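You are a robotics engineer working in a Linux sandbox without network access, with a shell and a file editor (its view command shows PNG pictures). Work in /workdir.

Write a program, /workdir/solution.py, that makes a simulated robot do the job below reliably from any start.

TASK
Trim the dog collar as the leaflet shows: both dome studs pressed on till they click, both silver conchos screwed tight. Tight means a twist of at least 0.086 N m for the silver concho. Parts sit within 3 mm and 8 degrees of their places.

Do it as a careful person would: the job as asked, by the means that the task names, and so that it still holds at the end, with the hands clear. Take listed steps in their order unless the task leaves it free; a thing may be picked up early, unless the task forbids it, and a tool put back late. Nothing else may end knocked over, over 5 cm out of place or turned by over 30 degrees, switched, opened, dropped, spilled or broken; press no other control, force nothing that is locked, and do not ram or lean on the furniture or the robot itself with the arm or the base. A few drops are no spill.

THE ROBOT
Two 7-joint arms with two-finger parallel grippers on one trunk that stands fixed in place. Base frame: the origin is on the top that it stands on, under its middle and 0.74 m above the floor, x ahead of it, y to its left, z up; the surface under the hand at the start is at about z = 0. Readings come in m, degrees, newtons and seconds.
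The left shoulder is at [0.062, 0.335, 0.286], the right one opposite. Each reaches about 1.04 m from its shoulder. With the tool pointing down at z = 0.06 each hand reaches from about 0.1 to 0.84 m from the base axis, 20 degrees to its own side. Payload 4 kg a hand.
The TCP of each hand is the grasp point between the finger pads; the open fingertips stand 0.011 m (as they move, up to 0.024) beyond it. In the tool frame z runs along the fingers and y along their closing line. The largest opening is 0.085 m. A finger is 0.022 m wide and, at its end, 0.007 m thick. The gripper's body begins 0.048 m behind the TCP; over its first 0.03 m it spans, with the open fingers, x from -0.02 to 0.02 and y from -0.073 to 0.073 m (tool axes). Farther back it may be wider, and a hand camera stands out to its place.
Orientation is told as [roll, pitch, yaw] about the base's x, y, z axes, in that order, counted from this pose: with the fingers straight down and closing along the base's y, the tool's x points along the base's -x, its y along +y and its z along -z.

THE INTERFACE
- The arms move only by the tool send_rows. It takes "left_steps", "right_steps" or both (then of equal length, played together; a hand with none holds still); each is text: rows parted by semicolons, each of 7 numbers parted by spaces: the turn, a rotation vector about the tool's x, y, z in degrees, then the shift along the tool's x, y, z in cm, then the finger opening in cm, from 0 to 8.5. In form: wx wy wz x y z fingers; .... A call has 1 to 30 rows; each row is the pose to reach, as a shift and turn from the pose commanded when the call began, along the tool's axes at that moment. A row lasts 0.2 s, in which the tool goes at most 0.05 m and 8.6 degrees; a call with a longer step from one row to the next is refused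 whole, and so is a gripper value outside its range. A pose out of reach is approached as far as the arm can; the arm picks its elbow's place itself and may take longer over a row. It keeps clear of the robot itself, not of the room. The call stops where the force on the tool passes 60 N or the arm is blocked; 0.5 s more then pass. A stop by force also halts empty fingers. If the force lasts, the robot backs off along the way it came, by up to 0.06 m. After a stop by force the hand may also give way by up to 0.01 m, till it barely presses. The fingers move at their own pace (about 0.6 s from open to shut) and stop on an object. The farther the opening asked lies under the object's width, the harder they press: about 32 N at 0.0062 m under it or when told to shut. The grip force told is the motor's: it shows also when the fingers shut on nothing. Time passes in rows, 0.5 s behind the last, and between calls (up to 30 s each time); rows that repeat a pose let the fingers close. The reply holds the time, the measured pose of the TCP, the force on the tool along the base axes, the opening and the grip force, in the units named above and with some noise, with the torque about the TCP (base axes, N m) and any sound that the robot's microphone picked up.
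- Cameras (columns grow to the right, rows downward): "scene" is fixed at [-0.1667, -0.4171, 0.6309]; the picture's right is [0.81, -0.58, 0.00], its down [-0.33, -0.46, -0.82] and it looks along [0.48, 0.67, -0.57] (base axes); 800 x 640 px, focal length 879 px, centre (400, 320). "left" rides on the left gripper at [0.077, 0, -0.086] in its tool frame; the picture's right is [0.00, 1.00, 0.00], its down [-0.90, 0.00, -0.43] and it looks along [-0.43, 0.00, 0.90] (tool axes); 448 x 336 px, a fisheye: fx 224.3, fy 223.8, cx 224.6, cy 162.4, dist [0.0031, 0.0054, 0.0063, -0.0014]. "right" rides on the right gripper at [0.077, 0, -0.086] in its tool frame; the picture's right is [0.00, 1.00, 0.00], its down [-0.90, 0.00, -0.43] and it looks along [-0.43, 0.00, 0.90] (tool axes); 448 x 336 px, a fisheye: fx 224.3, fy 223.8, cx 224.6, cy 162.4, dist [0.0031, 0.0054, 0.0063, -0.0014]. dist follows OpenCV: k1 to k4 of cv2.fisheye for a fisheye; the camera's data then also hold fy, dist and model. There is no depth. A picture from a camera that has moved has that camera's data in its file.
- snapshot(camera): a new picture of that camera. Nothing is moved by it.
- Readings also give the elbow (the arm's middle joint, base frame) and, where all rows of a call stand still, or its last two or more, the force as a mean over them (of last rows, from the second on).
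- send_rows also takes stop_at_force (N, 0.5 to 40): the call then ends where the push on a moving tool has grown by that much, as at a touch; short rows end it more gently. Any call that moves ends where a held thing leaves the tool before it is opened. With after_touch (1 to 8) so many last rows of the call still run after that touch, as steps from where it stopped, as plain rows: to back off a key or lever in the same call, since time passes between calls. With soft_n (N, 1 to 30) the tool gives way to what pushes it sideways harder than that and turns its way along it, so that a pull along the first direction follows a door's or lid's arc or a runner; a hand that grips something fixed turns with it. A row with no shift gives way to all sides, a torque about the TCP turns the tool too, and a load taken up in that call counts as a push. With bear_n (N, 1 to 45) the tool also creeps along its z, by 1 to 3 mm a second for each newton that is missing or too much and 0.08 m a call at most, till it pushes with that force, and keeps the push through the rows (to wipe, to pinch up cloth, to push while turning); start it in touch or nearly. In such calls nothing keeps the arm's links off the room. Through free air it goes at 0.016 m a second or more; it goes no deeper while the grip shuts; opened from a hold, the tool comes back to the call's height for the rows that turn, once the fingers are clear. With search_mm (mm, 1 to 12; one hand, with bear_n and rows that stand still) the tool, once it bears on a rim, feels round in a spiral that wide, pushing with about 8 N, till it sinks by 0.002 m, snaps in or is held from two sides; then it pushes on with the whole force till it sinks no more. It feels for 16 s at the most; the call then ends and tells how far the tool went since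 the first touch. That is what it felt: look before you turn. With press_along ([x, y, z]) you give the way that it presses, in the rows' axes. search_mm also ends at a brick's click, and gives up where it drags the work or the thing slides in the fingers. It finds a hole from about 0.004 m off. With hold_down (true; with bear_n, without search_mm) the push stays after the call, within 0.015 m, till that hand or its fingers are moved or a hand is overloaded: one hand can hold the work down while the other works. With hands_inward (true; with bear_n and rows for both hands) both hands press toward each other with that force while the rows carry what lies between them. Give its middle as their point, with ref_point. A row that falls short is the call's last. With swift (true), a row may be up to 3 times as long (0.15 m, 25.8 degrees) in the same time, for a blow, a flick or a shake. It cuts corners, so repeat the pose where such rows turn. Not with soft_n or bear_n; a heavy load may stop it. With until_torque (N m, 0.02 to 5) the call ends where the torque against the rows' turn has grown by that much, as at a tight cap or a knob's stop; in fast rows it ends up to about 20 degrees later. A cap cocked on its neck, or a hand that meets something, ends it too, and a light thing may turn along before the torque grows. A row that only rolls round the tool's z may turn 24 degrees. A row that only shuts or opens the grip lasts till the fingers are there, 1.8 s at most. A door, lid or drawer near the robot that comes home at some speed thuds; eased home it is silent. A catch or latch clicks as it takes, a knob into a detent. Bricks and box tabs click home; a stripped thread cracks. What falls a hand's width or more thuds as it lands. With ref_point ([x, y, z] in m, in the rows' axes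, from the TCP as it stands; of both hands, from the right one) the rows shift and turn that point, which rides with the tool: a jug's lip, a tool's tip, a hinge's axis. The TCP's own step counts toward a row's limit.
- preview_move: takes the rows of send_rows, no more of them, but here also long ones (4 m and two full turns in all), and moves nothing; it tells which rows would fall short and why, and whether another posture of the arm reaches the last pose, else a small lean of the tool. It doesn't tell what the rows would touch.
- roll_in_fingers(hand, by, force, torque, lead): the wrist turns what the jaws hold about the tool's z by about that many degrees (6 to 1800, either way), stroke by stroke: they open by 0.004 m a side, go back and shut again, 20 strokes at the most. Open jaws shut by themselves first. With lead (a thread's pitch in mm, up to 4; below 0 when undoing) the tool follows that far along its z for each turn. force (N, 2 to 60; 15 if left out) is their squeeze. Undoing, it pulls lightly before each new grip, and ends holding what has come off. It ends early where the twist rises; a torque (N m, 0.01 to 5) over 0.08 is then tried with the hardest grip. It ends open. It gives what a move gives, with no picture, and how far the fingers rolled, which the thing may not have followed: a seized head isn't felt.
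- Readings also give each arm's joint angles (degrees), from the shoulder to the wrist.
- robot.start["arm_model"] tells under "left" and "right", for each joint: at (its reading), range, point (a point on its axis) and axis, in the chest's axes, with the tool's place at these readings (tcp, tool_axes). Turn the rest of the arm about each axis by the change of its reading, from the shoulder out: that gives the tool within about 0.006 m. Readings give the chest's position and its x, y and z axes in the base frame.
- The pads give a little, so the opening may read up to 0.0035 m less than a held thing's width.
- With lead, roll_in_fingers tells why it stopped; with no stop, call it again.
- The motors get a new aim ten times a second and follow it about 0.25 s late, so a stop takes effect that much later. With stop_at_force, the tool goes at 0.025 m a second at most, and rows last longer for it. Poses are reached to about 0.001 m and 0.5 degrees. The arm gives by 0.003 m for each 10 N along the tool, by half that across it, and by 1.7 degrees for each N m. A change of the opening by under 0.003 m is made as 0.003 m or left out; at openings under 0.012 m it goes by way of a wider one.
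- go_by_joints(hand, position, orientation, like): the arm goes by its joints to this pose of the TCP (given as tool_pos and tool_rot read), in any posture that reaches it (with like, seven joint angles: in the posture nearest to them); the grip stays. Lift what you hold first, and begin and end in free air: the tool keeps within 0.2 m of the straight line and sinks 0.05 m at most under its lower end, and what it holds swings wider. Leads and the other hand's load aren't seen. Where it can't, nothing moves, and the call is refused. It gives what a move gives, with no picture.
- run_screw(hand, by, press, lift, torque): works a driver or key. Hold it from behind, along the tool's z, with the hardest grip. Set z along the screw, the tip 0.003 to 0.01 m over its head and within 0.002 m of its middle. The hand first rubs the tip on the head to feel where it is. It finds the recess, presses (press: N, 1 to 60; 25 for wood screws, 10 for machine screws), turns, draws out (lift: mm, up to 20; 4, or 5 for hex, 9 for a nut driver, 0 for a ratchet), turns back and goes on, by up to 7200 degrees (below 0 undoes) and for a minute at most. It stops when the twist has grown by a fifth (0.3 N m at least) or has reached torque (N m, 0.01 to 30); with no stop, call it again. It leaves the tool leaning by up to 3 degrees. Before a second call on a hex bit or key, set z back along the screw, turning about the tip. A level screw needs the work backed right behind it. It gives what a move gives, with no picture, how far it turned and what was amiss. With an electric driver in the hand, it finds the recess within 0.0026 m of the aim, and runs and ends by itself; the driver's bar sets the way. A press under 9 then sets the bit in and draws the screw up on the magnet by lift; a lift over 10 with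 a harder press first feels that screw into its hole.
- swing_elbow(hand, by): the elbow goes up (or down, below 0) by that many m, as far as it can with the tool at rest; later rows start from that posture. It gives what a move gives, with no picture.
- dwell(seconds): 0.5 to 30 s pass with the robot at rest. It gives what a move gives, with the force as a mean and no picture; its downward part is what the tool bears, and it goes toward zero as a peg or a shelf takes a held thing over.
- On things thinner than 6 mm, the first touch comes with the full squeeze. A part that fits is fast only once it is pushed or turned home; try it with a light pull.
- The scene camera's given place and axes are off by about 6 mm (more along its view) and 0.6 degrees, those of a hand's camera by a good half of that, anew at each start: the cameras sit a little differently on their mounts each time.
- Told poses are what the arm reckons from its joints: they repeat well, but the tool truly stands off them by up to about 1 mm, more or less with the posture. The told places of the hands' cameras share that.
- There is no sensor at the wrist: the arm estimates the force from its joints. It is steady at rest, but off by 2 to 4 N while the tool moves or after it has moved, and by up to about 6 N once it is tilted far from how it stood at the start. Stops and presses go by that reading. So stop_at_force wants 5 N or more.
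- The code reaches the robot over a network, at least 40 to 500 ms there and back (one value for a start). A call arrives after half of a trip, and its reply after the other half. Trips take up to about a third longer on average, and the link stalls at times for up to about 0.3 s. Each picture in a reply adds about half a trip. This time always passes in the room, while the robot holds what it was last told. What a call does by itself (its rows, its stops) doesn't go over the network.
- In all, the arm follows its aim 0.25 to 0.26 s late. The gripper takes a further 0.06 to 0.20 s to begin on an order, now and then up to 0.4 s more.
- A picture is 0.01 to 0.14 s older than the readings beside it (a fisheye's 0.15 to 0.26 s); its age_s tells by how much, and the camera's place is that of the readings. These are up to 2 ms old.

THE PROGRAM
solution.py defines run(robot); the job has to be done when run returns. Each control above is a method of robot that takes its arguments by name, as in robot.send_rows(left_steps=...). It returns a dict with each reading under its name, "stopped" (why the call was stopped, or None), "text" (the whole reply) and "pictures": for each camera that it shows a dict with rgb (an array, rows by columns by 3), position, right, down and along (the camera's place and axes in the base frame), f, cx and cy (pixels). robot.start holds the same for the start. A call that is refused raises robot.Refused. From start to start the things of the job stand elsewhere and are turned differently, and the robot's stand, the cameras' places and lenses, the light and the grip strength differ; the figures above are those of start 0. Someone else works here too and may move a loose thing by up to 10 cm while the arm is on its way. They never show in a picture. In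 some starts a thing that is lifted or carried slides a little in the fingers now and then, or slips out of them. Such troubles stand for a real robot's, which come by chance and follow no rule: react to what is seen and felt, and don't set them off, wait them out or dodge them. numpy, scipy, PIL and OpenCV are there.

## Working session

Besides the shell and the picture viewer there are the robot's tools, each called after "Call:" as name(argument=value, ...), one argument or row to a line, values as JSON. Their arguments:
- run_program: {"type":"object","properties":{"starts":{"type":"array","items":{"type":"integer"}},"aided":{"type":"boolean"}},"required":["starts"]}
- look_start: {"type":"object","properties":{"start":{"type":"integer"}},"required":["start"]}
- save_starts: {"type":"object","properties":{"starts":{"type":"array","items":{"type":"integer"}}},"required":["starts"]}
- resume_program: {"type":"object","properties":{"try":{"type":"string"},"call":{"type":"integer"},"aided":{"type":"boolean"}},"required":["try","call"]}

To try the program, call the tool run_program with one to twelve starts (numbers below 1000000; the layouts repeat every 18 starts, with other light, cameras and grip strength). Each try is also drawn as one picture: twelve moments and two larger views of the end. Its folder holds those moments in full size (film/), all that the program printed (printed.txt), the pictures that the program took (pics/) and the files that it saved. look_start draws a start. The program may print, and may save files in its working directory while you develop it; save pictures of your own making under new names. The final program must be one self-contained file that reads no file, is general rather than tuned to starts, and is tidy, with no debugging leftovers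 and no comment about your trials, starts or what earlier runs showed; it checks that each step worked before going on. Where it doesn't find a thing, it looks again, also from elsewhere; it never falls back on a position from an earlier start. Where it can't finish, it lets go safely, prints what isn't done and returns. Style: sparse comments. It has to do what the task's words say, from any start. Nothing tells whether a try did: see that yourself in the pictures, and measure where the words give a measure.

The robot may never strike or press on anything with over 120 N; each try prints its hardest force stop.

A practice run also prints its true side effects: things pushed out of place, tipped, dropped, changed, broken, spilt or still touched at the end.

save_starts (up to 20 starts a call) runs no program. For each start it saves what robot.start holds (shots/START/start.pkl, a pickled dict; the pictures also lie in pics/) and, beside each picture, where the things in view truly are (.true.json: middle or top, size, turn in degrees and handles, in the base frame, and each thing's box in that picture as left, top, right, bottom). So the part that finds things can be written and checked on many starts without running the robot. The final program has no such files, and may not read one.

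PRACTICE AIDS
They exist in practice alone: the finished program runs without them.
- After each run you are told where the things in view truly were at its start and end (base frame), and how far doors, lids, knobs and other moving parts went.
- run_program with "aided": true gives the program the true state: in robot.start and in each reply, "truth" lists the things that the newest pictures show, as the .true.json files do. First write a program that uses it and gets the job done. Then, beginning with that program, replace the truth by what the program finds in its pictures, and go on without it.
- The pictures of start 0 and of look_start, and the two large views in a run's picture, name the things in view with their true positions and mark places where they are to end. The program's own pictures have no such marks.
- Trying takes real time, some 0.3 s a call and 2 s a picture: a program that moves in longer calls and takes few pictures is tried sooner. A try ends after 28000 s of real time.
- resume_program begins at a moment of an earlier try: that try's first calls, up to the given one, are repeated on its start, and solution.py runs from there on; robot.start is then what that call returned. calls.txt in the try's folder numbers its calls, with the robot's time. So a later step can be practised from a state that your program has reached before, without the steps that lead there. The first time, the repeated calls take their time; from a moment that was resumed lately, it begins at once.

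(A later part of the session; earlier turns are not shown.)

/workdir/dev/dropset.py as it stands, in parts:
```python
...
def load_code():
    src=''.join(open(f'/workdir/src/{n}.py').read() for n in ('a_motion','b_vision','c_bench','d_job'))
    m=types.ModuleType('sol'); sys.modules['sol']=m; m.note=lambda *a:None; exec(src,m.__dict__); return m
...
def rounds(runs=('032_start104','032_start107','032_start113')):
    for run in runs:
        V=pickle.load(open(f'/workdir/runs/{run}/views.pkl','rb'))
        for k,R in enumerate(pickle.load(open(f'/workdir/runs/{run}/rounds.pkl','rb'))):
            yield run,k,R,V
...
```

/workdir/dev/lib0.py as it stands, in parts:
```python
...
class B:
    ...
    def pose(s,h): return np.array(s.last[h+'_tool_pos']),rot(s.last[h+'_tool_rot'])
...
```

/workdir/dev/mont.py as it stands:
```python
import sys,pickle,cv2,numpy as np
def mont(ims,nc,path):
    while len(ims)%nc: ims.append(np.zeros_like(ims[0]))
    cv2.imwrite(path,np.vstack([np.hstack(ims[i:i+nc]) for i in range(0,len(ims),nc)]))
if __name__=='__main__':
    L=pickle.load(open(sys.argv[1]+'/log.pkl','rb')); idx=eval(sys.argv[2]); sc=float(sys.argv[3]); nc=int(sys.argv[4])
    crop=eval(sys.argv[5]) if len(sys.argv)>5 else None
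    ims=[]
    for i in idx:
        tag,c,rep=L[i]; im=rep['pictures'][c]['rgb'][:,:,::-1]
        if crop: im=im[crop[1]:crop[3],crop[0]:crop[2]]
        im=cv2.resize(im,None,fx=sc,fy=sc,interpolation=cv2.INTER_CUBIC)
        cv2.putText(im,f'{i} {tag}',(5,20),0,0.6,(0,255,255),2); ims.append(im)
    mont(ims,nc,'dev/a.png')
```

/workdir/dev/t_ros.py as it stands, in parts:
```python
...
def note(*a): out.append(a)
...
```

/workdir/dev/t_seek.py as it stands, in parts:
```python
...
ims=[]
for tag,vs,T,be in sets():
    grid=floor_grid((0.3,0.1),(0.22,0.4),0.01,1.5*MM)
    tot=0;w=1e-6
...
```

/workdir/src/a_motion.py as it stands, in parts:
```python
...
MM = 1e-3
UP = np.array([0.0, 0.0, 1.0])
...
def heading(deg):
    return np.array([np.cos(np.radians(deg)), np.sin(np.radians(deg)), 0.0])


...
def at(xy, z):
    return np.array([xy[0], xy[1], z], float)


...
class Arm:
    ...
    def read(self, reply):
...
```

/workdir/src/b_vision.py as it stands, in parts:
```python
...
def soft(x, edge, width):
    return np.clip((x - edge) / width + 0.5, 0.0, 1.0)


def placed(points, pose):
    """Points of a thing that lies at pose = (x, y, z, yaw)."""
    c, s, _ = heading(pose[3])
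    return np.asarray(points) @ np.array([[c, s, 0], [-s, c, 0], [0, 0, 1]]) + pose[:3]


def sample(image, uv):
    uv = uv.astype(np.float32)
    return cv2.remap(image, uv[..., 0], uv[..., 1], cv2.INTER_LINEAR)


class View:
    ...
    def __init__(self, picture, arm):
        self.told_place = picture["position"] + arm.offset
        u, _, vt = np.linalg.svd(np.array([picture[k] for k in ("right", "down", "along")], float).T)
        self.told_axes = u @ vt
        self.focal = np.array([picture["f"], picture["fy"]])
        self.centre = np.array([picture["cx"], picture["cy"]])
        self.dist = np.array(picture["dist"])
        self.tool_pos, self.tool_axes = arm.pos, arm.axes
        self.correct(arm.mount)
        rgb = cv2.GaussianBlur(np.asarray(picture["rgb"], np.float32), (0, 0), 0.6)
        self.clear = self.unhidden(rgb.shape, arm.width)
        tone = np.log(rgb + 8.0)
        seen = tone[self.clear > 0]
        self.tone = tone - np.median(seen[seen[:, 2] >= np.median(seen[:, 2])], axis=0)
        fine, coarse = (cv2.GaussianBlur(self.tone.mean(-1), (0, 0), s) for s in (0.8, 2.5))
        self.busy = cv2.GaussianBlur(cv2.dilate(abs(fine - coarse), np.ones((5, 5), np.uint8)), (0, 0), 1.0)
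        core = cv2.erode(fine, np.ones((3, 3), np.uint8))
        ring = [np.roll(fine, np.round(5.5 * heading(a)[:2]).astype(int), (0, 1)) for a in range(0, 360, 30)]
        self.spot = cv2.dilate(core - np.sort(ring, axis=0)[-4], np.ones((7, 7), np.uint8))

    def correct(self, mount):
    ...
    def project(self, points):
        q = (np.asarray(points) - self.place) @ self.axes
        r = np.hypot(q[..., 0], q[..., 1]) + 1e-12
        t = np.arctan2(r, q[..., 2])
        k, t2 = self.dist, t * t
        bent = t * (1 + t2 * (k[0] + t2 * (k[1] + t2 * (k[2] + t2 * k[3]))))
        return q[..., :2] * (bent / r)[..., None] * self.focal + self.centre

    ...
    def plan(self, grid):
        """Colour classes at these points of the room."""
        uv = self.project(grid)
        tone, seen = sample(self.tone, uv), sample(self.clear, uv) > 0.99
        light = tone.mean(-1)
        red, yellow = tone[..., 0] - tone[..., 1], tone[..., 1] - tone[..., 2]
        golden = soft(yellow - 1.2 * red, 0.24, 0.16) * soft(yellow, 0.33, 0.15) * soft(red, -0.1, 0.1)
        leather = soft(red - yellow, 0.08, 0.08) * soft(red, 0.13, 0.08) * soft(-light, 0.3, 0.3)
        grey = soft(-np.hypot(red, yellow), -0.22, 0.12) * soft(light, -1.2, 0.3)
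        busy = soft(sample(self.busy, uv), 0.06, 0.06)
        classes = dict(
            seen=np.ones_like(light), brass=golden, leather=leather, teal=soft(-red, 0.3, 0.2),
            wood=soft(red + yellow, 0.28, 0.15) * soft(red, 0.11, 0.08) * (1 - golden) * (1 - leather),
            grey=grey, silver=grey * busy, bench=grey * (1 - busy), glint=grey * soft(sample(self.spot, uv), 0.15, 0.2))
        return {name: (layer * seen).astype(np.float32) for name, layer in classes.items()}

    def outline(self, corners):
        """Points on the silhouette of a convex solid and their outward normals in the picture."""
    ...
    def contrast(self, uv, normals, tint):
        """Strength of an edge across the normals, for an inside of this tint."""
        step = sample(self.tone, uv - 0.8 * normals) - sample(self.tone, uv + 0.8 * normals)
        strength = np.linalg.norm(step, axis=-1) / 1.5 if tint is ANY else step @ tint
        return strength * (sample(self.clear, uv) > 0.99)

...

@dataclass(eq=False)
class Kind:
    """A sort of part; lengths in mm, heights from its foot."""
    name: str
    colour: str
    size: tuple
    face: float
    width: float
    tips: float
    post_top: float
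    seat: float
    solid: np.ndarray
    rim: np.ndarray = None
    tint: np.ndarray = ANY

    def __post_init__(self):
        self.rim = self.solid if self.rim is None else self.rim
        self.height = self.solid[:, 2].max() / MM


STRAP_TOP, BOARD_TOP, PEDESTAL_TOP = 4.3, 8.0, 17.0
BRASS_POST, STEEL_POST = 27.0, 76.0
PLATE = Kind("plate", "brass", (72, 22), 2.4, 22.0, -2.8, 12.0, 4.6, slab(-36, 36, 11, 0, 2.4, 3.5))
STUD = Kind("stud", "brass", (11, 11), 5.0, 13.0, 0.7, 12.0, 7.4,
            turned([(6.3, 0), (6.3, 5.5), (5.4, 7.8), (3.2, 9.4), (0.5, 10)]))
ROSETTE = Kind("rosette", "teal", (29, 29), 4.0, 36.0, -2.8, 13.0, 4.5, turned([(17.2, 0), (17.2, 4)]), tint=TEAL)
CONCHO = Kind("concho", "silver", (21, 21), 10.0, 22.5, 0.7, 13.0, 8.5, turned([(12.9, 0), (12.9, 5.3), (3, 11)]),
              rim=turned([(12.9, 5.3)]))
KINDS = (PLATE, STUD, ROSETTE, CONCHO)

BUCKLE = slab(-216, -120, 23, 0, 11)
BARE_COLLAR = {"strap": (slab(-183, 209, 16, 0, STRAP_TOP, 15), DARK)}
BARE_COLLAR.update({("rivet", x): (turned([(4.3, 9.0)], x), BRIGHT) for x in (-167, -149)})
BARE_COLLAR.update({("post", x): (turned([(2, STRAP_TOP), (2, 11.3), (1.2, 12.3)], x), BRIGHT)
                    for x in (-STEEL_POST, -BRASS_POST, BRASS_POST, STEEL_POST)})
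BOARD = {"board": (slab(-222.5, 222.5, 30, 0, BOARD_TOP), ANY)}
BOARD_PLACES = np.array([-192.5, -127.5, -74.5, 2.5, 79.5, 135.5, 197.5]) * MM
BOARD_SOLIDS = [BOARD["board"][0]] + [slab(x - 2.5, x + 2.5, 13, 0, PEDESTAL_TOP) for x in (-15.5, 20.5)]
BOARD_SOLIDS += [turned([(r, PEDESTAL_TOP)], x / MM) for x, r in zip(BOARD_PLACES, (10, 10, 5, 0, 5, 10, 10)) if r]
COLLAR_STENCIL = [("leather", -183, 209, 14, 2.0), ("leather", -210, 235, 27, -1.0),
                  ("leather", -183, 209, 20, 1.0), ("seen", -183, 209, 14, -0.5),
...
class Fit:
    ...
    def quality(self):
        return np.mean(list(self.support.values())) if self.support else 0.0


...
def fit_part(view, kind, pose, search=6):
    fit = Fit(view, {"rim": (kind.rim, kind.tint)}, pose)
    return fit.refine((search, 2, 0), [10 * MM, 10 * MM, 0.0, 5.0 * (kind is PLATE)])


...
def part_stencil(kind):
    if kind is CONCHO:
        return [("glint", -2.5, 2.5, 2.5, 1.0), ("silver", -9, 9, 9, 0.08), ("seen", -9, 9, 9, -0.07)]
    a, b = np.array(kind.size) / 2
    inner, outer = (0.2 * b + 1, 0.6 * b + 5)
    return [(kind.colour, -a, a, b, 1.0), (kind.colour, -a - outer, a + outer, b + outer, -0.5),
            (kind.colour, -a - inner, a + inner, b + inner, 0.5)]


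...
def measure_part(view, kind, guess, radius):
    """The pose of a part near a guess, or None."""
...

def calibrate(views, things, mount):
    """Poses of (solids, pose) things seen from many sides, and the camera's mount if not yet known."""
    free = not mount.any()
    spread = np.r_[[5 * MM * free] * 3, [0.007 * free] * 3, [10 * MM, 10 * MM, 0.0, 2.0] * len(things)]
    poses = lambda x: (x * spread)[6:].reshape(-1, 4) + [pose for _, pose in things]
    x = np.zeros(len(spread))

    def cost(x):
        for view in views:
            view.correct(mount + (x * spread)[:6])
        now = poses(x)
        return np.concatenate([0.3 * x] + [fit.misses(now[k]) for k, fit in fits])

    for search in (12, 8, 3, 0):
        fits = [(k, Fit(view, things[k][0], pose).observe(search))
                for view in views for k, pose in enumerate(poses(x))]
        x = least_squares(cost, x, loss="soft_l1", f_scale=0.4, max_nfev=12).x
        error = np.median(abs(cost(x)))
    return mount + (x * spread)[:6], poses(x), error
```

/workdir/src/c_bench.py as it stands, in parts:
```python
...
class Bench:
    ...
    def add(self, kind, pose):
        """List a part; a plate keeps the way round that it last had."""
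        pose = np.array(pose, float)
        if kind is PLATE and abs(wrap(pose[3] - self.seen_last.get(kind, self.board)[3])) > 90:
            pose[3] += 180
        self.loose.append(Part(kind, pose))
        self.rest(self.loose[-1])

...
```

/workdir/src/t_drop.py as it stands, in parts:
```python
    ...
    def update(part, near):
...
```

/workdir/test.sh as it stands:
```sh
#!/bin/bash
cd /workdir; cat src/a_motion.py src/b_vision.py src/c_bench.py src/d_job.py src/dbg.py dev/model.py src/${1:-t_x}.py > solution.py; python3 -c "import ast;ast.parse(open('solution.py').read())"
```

View /workdir/dev/a.png

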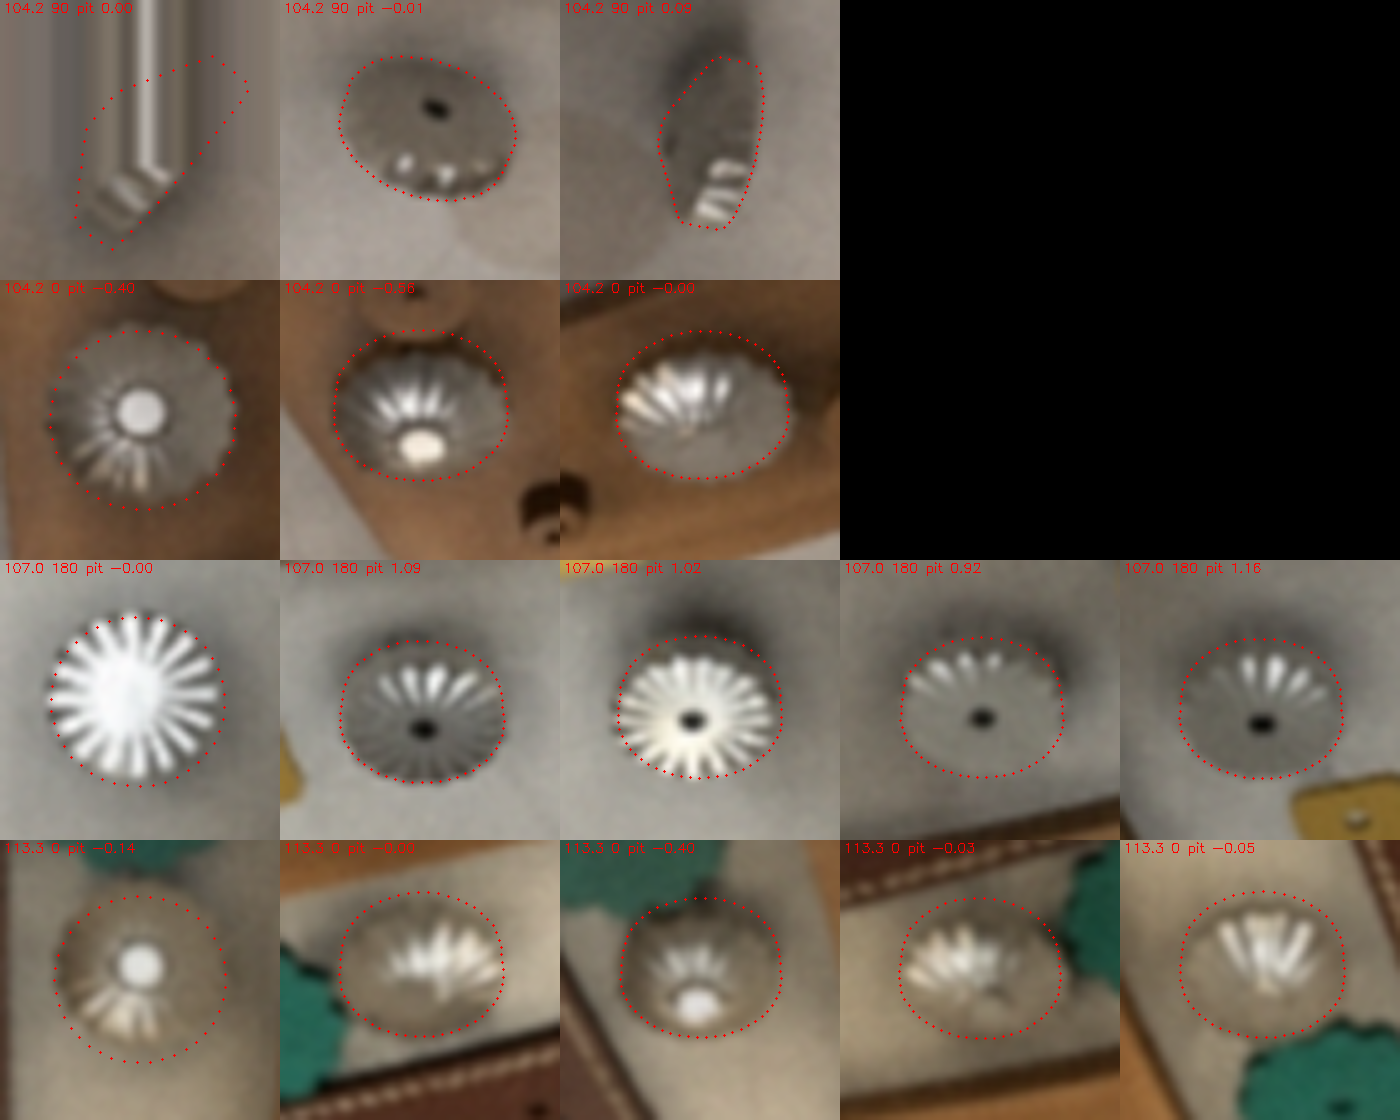

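```bash
cd /workdir/dev && sed -i 's/^for tag,vs,T,be in sets():/for tag,vs,T,be in sets():\n    if not T: continue/; s/(0.3,0.1),(0.22,0.4)/(0.3,0.1),(0.22,0.3)/' t_seek.py && python3 t_seek.py
```

```text
104.0 10 0.141*7/27 0.116*6/0 0.053(320,-185) 0.020(452,-38) 0.011(270,213)
104.2 10 0.177*3/0 0.041*8/90 0.010(261,235) 0.010(362,-118) 0.009(345,-30)
107.0 10 0.251*2/180 0.087*2/0 0.026(342,-200) 0.016(399,-200) 0.009(294,282)
107.1 10 0.168*3/0 0.145*3/180 0.022(342,-200) 0.011(397,-200) 0.008(298,283)
113.0 10 0.152*5/0 0.143*3/0 0.055(232,105) 0.012(279,318) 0.004(333,-50)
113.1 10 0.167*4/0 0.152*6/0 0.007(280,316) 0.005(453,116) 0.003(310,-44)
113.2 10 0.177*5/0 0.175*4/0 0.011(282,126) 0.006(265,318) 0.004(456,-37)
113.3 10 0.182*3/0 0.148*4/0 0.007(267,313) 0.007(326,43) 0.005(456,121)
6.43 10 0.296*6/34 0.188*3/0 0.092(290,-68) 0.018(484,-14) 0.013(314,-60)
6.56 10 0.215*3/0 0.093(288,-66) 0.050*10/90 0.030(484,-24) 0.008(314,-65)
```

```bash
cd /workdir && cp -r src src_bak1 && python3 - <<'E'
import re
p='src/b_vision.py'; s=open(p).read()
s=s.replace('''        core = cv2.erode(fine, np.ones((3, 3), np.uint8))
        ring = [np.roll(fine, np.round(5.5 * heading(a)[:2]).astype(int), (0, 1)) for a in range(0, 360, 30)]
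        self.spot = cv2.dilate(core - np.sort(ring, axis=0)[-4], np.ones((7, 7), np.uint8))
''','''        ring = [np.roll(fine, np.round(4.5 * heading(a)[:2]).astype(int), (0, 1)) for a in range(0, 360, 30)]
        self.pit = cv2.dilate(np.sort(ring, axis=0)[3] - fine, np.ones((3, 3), np.uint8))
        blue, square = cv2.GaussianBlur(self.tone[..., 2], (0, 0), 0.8), np.ones((7, 7), np.uint8)
        self.glint = soft(cv2.morphologyEx(blue, cv2.MORPH_TOPHAT, square), 0.16, 0.16) * cv2.erode(self.clear, square)
''')
s=s.replace('''        busy = soft(sample(self.busy, uv), 0.06, 0.06)
''','')
s=s.replace('''            grey=grey, silver=grey * busy, bench=grey * (1 - busy), glint=grey * soft(sample(self.spot, uv), 0.15, 0.2))''',
'''            grey=grey, bench=grey * soft(-sample(self.busy, uv), -0.06, 0.06),
            silver=5 * grey * soft(light, -0.15, 0.3) * sample(self.glint, uv))''')
s=s.replace('''    if kind is CONCHO:
        return [("glint", -2.5, 2.5, 2.5, 1.0), ("silver", -9, 9, 9, 0.08), ("seen", -9, 9, 9, -0.07)]
''','')
s=s.replace('''        self.height = self.solid[:, 2].max() / MM
''','''        self.height = self.solid[:, 2].max() / MM
        self.domed = self.height > 5
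''')
s=s.replace('''def calibrate(views, things, mount):''','''@dataclass(eq=False)
class Part:
    """A loose part at pose, then tilted about its middle toward the heading way."""
    kind: Kind
    pose: np.ndarray
    tilt: float = 0.0
    way: float = 0.0
    on_peg: bool = False

    def turn(self):
        return Rotation.from_rotvec(np.radians(self.tilt) * heading(self.way + 90)).as_matrix()

    def locate(self, points):
        middle = self.kind.height / 2 * MM * UP
        return placed(points - middle, [0, 0, 0, self.pose[3]]) @ self.turn().T + self.pose[:3] + middle


def likeness(views, part, shifts):
    """How well the part's outline, the hole in its foot and its glints fit the pictures at each shift."""
    kind, total = part.kind, 0.0
    corners, foot = part.locate(kind.solid), part.locate(np.zeros(3))
    middle = corners.mean(0)
    for view in views:
        points, normals = view.outline(corners)
        moves = (view.project(middle + shifts) - view.project(middle))[:, None]
        total += np.sqrt(np.clip(view.contrast(view.project(points) + moves, normals, kind.tint), 0, 0.4)).mean(1)
        facing = part.turn()[:, 2] @ (foot - view.place) / np.linalg.norm(foot - view.place)
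        if kind.domed and 0.35 < facing < 0.95:
            total += 0.3 * (np.clip(sample(view.pit, view.project(foot) + moves)[:, 0], 0.1, 0.7) - 0.3)
        if kind is CONCHO:
            inside = view.project(points) + moves - 3.0 * normals
            total += 0.3 * sample(cv2.blur(view.glint, (9, 9)), inside).mean(1)
    return (total / len(views) + 0.02 * (part.tilt % 180 == 0) * kind.domed) * (corners[:, 2].min() + shifts[:, 2] > -MM)


def find_lie(views, kind, guess, radius):
    """Score and pose of a part that may lie any way up."""
    def best(pose, lies, half, step):
        shifts = np.stack(np.meshgrid(*(np.arange(-h, h + 0.01, step) for h in half)), -1).reshape(-1, 3) * MM
        found = []
        for lie in lies:
            scores = likeness(views, Part(kind, pose, *lie), shifts)
            found.append((scores.max(), Part(kind, pose + np.r_[shifts[np.argmax(scores)], 0], *lie)))
        return sorted(found, key=lambda pair: -pair[0])

    flat = [(0, 0), (180, 0)][:1 + kind.domed]
    tilted = [(tilt, way) for tilt in ((28, 90, 118) if kind.domed else (10, 22)) for way in range(0, 360, 30)]
    start, half = np.r_[at(guess, 0.0095), guess[3]], (radius / MM, radius / MM, 10)
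    fine = []
    for _, part in best(start, flat, half, 1.25) + best(start, tilted, half, 1.25)[:5]:
        near = [(part.tilt + a, part.way + b) for a in (-5, 0, 5) for b in (-15, -7, 0, 7, 15)]
        fine += best(part.pose, near if part.tilt % 180 else [(part.tilt, 0)], (1.2, 1.2, 1.2), 0.4)[:1]
    note("lies", [(round(float(s), 3), p.tilt, p.way) for s, p in fine[:5]])  #D
    return max(fine, key=lambda pair: pair[0])


def calibrate(views, things, mount):''')
open(p,'w').write(s)
p='src/c_bench.py'; s=open(p).read()
s=s.replace('''@dataclass(eq=False)
class Part:
    """A loose part; level if it rests flat on one surface."""
    kind: Kind
    pose: np.ndarray
    level: bool = True


''','')
open(p,'w').write(s)
E
cat > dev/t_axis.py <<'E'
from dropset import *
import time
S=load_code(); globals().update({k:v for k,v in S.__dict__.items() if not k.startswith('__')})
np.set_printoptions(precision=1,suppress=True,linewidth=170)
rng=np.random.default_rng(0); seen=set(); last=[]
S.note=lambda *a: last.append(a)
for run,k,R,V in rounds():
    for name,t,idx in R['items']:
        key=(tuple(t['centre']),t['tilt'])
        if key in seen or name not in sys.argv[1].split(',') or len(idx)<3: continue
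        seen.add(key)
        kind={k.name:k for k in KINDS}[name]
        vs=[view(S,V[i]) for i in idx[:4]]
        g=np.r_[np.array(t['centre'][:2])+rng.uniform(-.005,.005,2),0,t['yaw']+rng.uniform(-1,1)]
        t0=time.process_time()
        sc,p=find_lie(vs,kind,g,.008); t0=time.process_time()-t0
        L=last[-1][1]
        m=measure_part(vs[0],kind,p.pose,.003) if p.tilt==0 else None
        q=[round(fit_part(v,kind,p.pose).quality(),2) for v in vs[1:]] if p.tilt==0 else ''
        print(run[-3:],k,name[:4],len(vs),t['tilt'],'->',p.tilt,p.way,f'{sc:.2f}',(p.locate(kind.height/2*MM*UP)-t['centre'])*1e3,' '.join(f'{a:.2f}' for a,_,_ in L[:3]),None if m is None else (m[:2]-t['centre'][:2])*1e3,*q)
E
cd dev; python3 t_axis.py concho; python3 t_axis.py plate,rosette
```

```text
104 0 conc 4 0 -> 0 0 0.40 [0.1 1.  1.3] 0.41 0.29 0.35 [0. 1.] 1.0 0.93 0.96
104 0 conc 3 27 -> 33 225 0.48 [-1.5  0.5  1.8] 0.46 0.42 0.48 None
104 2 conc 3 90 -> 90 143 0.33 [0.2 0.9 0.1] 0.26 0.23 0.33 None
104 2 conc 3 0 -> 0 0 0.48 [0.1 1.  1.4] 0.48 0.45 0.47 [-0.2  1. ] 0.91 1.0
107 0 conc 4 180 -> 180 0 0.50 [-0.6  0.6  0.4] 0.50 0.41 0.40 None
107 0 conc 4 0 -> 0 0 0.45 [-0.4  0.2  0.4] 0.45 0.31 0.38 [-0.4  0.6] 0.88 0.88 0.81
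107 1 conc 4 180 -> 180 0 0.67 [-0.4 -0.  -0.3] 0.67 0.58 0.54 None
107 1 conc 4 0 -> 0 0 0.51 [-0.5  0.8  1. ] 0.51 0.47 0.46 [-0.3  0.9] 0.89 0.84 0.82
113 0 conc 4 0 -> 0 0 0.41 [-0.1  0.4  0.8] 0.41 0.28 0.35 [-0.3  1.3] 1.0 0.94 0.89
113 0 conc 4 0 -> 0 0 0.46 [-1.1  0.1  1. ] 0.46 0.41 0.45 [-0.9  0.4] 0.98 0.98 0.98
113 1 conc 4 0 -> 0 0 0.42 [-0.7  0.   1.2] 0.42 0.32 0.38 [-0.8  0.6] 0.81 0.83 0.96
113 1 conc 4 0 -> 0 0 0.45 [-1.2  0.2  1. ] 0.45 0.41 0.43 [-0.5  0.6] 0.86 0.98 0.96
113 2 conc 4 0 -> 0 0 0.36 [7.7 2.9 2.5] 0.36 0.31 0.36 [8.2 6.9] 0.74 0.8 0.67
113 2 conc 3 0 -> 0 0 0.39 [0.2 1.5 1.6] 0.39 0.30 0.34 [-0.4  2.4] 1.0 0.77
113 3 conc 4 0 -> 0 0 0.44 [-8.3  4.9  4.2] 0.44 0.38 0.41 [-8.7  7.7] 0.82 0.81 0.87
113 3 conc 3 0 -> 23 240 0.50 [-1.2 -0.7  1.4] 0.50 0.47 0.50 None
104 0 rose 4 19 -> 22 187 0.44 [ 0.   0.5 -0.7] 0.36 0.44 0.43 None
104 0 plat 4 0 -> 0 0 0.49 [ 0.5  0.1 -0.7] 0.49 0.46 0.47 [0.8 0.7] 0.99 1.0 1.0
104 0 rose 4 14 -> 15 113 0.44 [ 1.   1.4 -1.1] 0.38 0.43 0.43 None
104 2 rose 4 0 -> 0 0 0.38 [ 0.6  0.6 -0.1] 0.38 0.38 0.38 [0.9 1. ] 0.85 0.97 1.0
104 2 plat 4 0 -> 5 23 0.57 [0.6 0.7 0.1] 0.57 0.57 0.57 None
104 2 rose 4 180 -> 0 0 0.35 [ 0.   0.6 -0.1] 0.35 0.35 0.35 [0.2 1.2] 0.95 0.88 0.84
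107 0 rose 4 9 -> 10 337 0.43 [-1.3 -0.  -0.1] 0.39 0.43 0.43 None
107 0 plat 4 0 -> 0 0 0.51 [-1.4 -0.  -0.3] 0.51 0.47 0.47 [-1.   0.3] 0.97 1.0 1.01
107 0 rose 4 0 -> 0 0 0.43 [-0.6  0.4  0.5] 0.42 0.42 0.42 [-0.2  0.7] 0.99 1.0 1.0
107 1 rose 4 0 -> 5 255 0.26 [-1.1  0.6  1.2] 0.25 0.26 0.26 None
107 1 plat 4 0 -> 0 0 0.43 [-1.1 -0.4 -0.3] 0.43 0.41 0.40 [-1.  -0.2] 0.84 0.79 0.79
107 1 rose 4 0 -> 5 247 0.42 [-0.8 -0.7 -0.6] 0.41 0.42 0.42 None
113 0 rose 4 17 -> 22 180 0.40 [0.6 0.5 0.3] 0.35 0.40 0.39 None
113 0 plat 4 0 -> 5 210 0.48 [-0.7  0.7  1. ] 0.48 0.48 0.46 None
113 0 rose 3 0 -> 5 195 0.38 [ 0.  -0.   0.8] 0.35 0.38 0.38 None
113 1 rose 3 0 -> 5 195 0.37 [-0.3  0.5  0.8] 0.35 0.37 0.37 None
113 1 plat 4 8 -> 15 -15 0.49 [-0.5  0.3  1.6] 0.46 0.49 0.49 None
113 1 rose 4 0 -> 5 247 0.35 [-0.6 -0.1  0.8] 0.34 0.35 0.35 None
113 2 rose 4 0 -> 5 23 0.37 [-0.1 -0.2  0.8] 0.37 0.37 0.37 None
113 2 plat 4 0 -> 0 0 0.48 [-0.9  0.5  0.1] 0.48 0.45 0.45 [-0.3  1.4] 0.91 1.0 0.98
113 2 rose 4 0 -> 0 0 0.36 [-0.2  0.6  0.3] 0.36 0.36 0.36 [0.1 1.1] 0.93 1.0 0.97
113 3 rose 4 0 -> 5 315 0.38 [-1.3  0.8  1.2] 0.38 0.38 0.37 None
113 3 plat 4 0 -> 0 0 0.53 [-1.   0.2 -0.3] 0.53 0.51 0.48 [-0.8  0.3] 0.99 1.0 0.97
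113 3 rose 4 0 -> 0 0 0.36 [-0.3 -0.1  0.7] 0.36 0.36 0.36 [0.  0.4] 0.92 0.97 0.93
```

```bash
cd /workdir && python3 - <<'E'
p='src/b_vision.py'; s=open(p).read()
s=s.replace('''        total += np.sqrt(np.clip(view.contrast(view.project(points) + moves, normals, kind.tint), 0, 0.4)).mean(1)
''','''        uv = view.project(points) + moves
        total += np.sqrt(np.clip(view.contrast(uv, normals, kind.tint), 0, 0.3)).mean(1)
''')
s=s.replace('''            inside = view.project(points) + moves - 3.0 * normals
            total += 0.3 * sample(cv2.blur(view.glint, (9, 9)), inside).mean(1)
''','''            haze = cv2.blur(view.glint, (5, 5))
            total += (0.1 * sample(haze, uv - 7 * normals) - sample(haze, uv + 3 * normals)).mean(1)
''')
open(p,'w').write(s)
E
cd dev; python3 t_axis.py concho;python3 t_axis.py stud | cut -c1-80
```

```text
104 0 conc 4 0 -> 0 0 0.41 [0.  0.9 0.4] 0.41 0.27 0.34 [0.1 1. ] 0.98 0.93 0.94
104 0 conc 3 27 -> 28 195 0.44 [-0.4  1.   0.2] 0.42 0.38 0.44 None
104 2 conc 3 90 -> 90 143 0.32 [0.2 0.9 0.1] 0.24 0.22 0.32 None
104 2 conc 3 0 -> 0 0 0.45 [0.1 1.  1. ] 0.45 0.42 0.44 [-0.2  1. ] 0.93 1.0
107 0 conc 4 180 -> 180 0 0.47 [-0.6  0.6  0.4] 0.47 0.38 0.35 None
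107 0 conc 4 0 -> 0 0 0.44 [-0.8 -0.2  0.4] 0.44 0.28 0.36 [-0.4  0.6] 0.88 0.88 0.83
107 1 conc 4 180 -> 180 0 0.57 [-0.4 -0.  -0.6] 0.57 0.48 0.43 None
107 1 conc 4 0 -> 0 0 0.48 [-0.5  0.8  1. ] 0.48 0.45 0.43 [-0.3  0.9] 0.89 0.84 0.82
113 0 conc 4 0 -> 0 0 0.40 [-0.2  0.4  0.8] 0.40 0.27 0.33 [-0.3  1.2] 1.0 0.94 0.89
113 0 conc 4 0 -> 0 0 0.44 [-1.1  0.1  1. ] 0.44 0.39 0.42 [-0.9  0.4] 0.98 0.98 0.98
113 1 conc 4 0 -> 0 0 0.40 [-0.7  0.   1.2] 0.40 0.29 0.36 [-0.8  0.6] 0.81 0.83 0.96
113 1 conc 4 0 -> 0 0 0.43 [-0.8  0.2  0.6] 0.43 0.39 0.41 [-0.5  0.6] 0.82 0.98 0.96
113 2 conc 4 0 -> 0 0 0.37 [-0.2  0.9  1.2] 0.37 0.29 0.34 [0.  0.7] 0.87 0.87 0.92
113 2 conc 3 0 -> 0 0 0.38 [0.2 1.  1.2] 0.38 0.28 0.32 [-0.2  2.2] 1.0 0.77
113 3 conc 4 0 -> 23 233 0.32 [-0.4  0.8  6.2] 0.31 0.26 0.32 None
113 3 conc 3 0 -> 0 0 0.45 [-0.7  0.5  1. ] 0.45 0.42 0.45 [-0.5  0.7] 0.96 0.89
104 0 stud 4 0 -> 0 0 0.54 [ 0.   0.5 -0.1] 0.54 0.42 0.49 [0.4 0.8] 1.0 1.0 1.0
104 0 stud 4 180 -> 180 0 0.59 [ 0.5  0.1 -0.5] 0.59 0.50 0.47 None
104 2 stud 4 0 -> 0 0 0.54 [0.2 0.5 1.1] 0.54 0.46 0.51 [0.9 1. ] 0.85 1.0 1.0
104 2 stud 4 0 -> 0 0 0.56 [0.1 1.  0.5] 0.56 0.51 0.53 [0.5 0.9] 1.0 0.86 0.97
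107 0 stud 4 180 -> 180 0 0.63 [-1.1 -0.6  0.7] 0.63 0.54 0.51 None
107 0 stud 4 90 -> 95 90 0.50 [-0.8  0.2 -0.8] 0.49 0.45 0.50 None
107 1 stud 4 180 -> 180 0 0.62 [-0.8 -0.   0.7] 0.62 0.53 0.54 None
107 1 stud 4 90 -> 95 300 0.57 [-1.4 -0.4  0.6] 0.53 0.48 0.57 None
113 0 stud 4 180 -> 180 0 0.58 [-0.6  0.4  0.3] 0.58 0.48 0.46 None
113 0 stud 3 180 -> 180 0 0.57 [-0.7  0.5  0.3] 0.57 0.49 0.47 None
113 1 stud 3 92 -> 95 157 0.50 [-0.7  0.9  0.6] 0.47 0.43 0.50 None
113 1 stud 4 180 -> 180 0 0.60 [-0.4  0.2 -0.1] 0.60 0.51 0.49 None
113 2 stud 3 114 -> 113 165 0.53 [-0.2  0.9 -0.4] 0.52 0.48 0.53 None
113 2 stud 4 90 -> 90 15 0.50 [-0.7  1.   0. ] 0.47 0.43 0.50 None
113 3 stud 4 180 -> 180 0 0.57 [-0.4  0.8  0.3] 0.57 0.48 0.46 None
113 3 stud 4 90 -> 90 23 0.48 [ 0.1  1.  -0.4] 0.45 0.41 0.48 None
```

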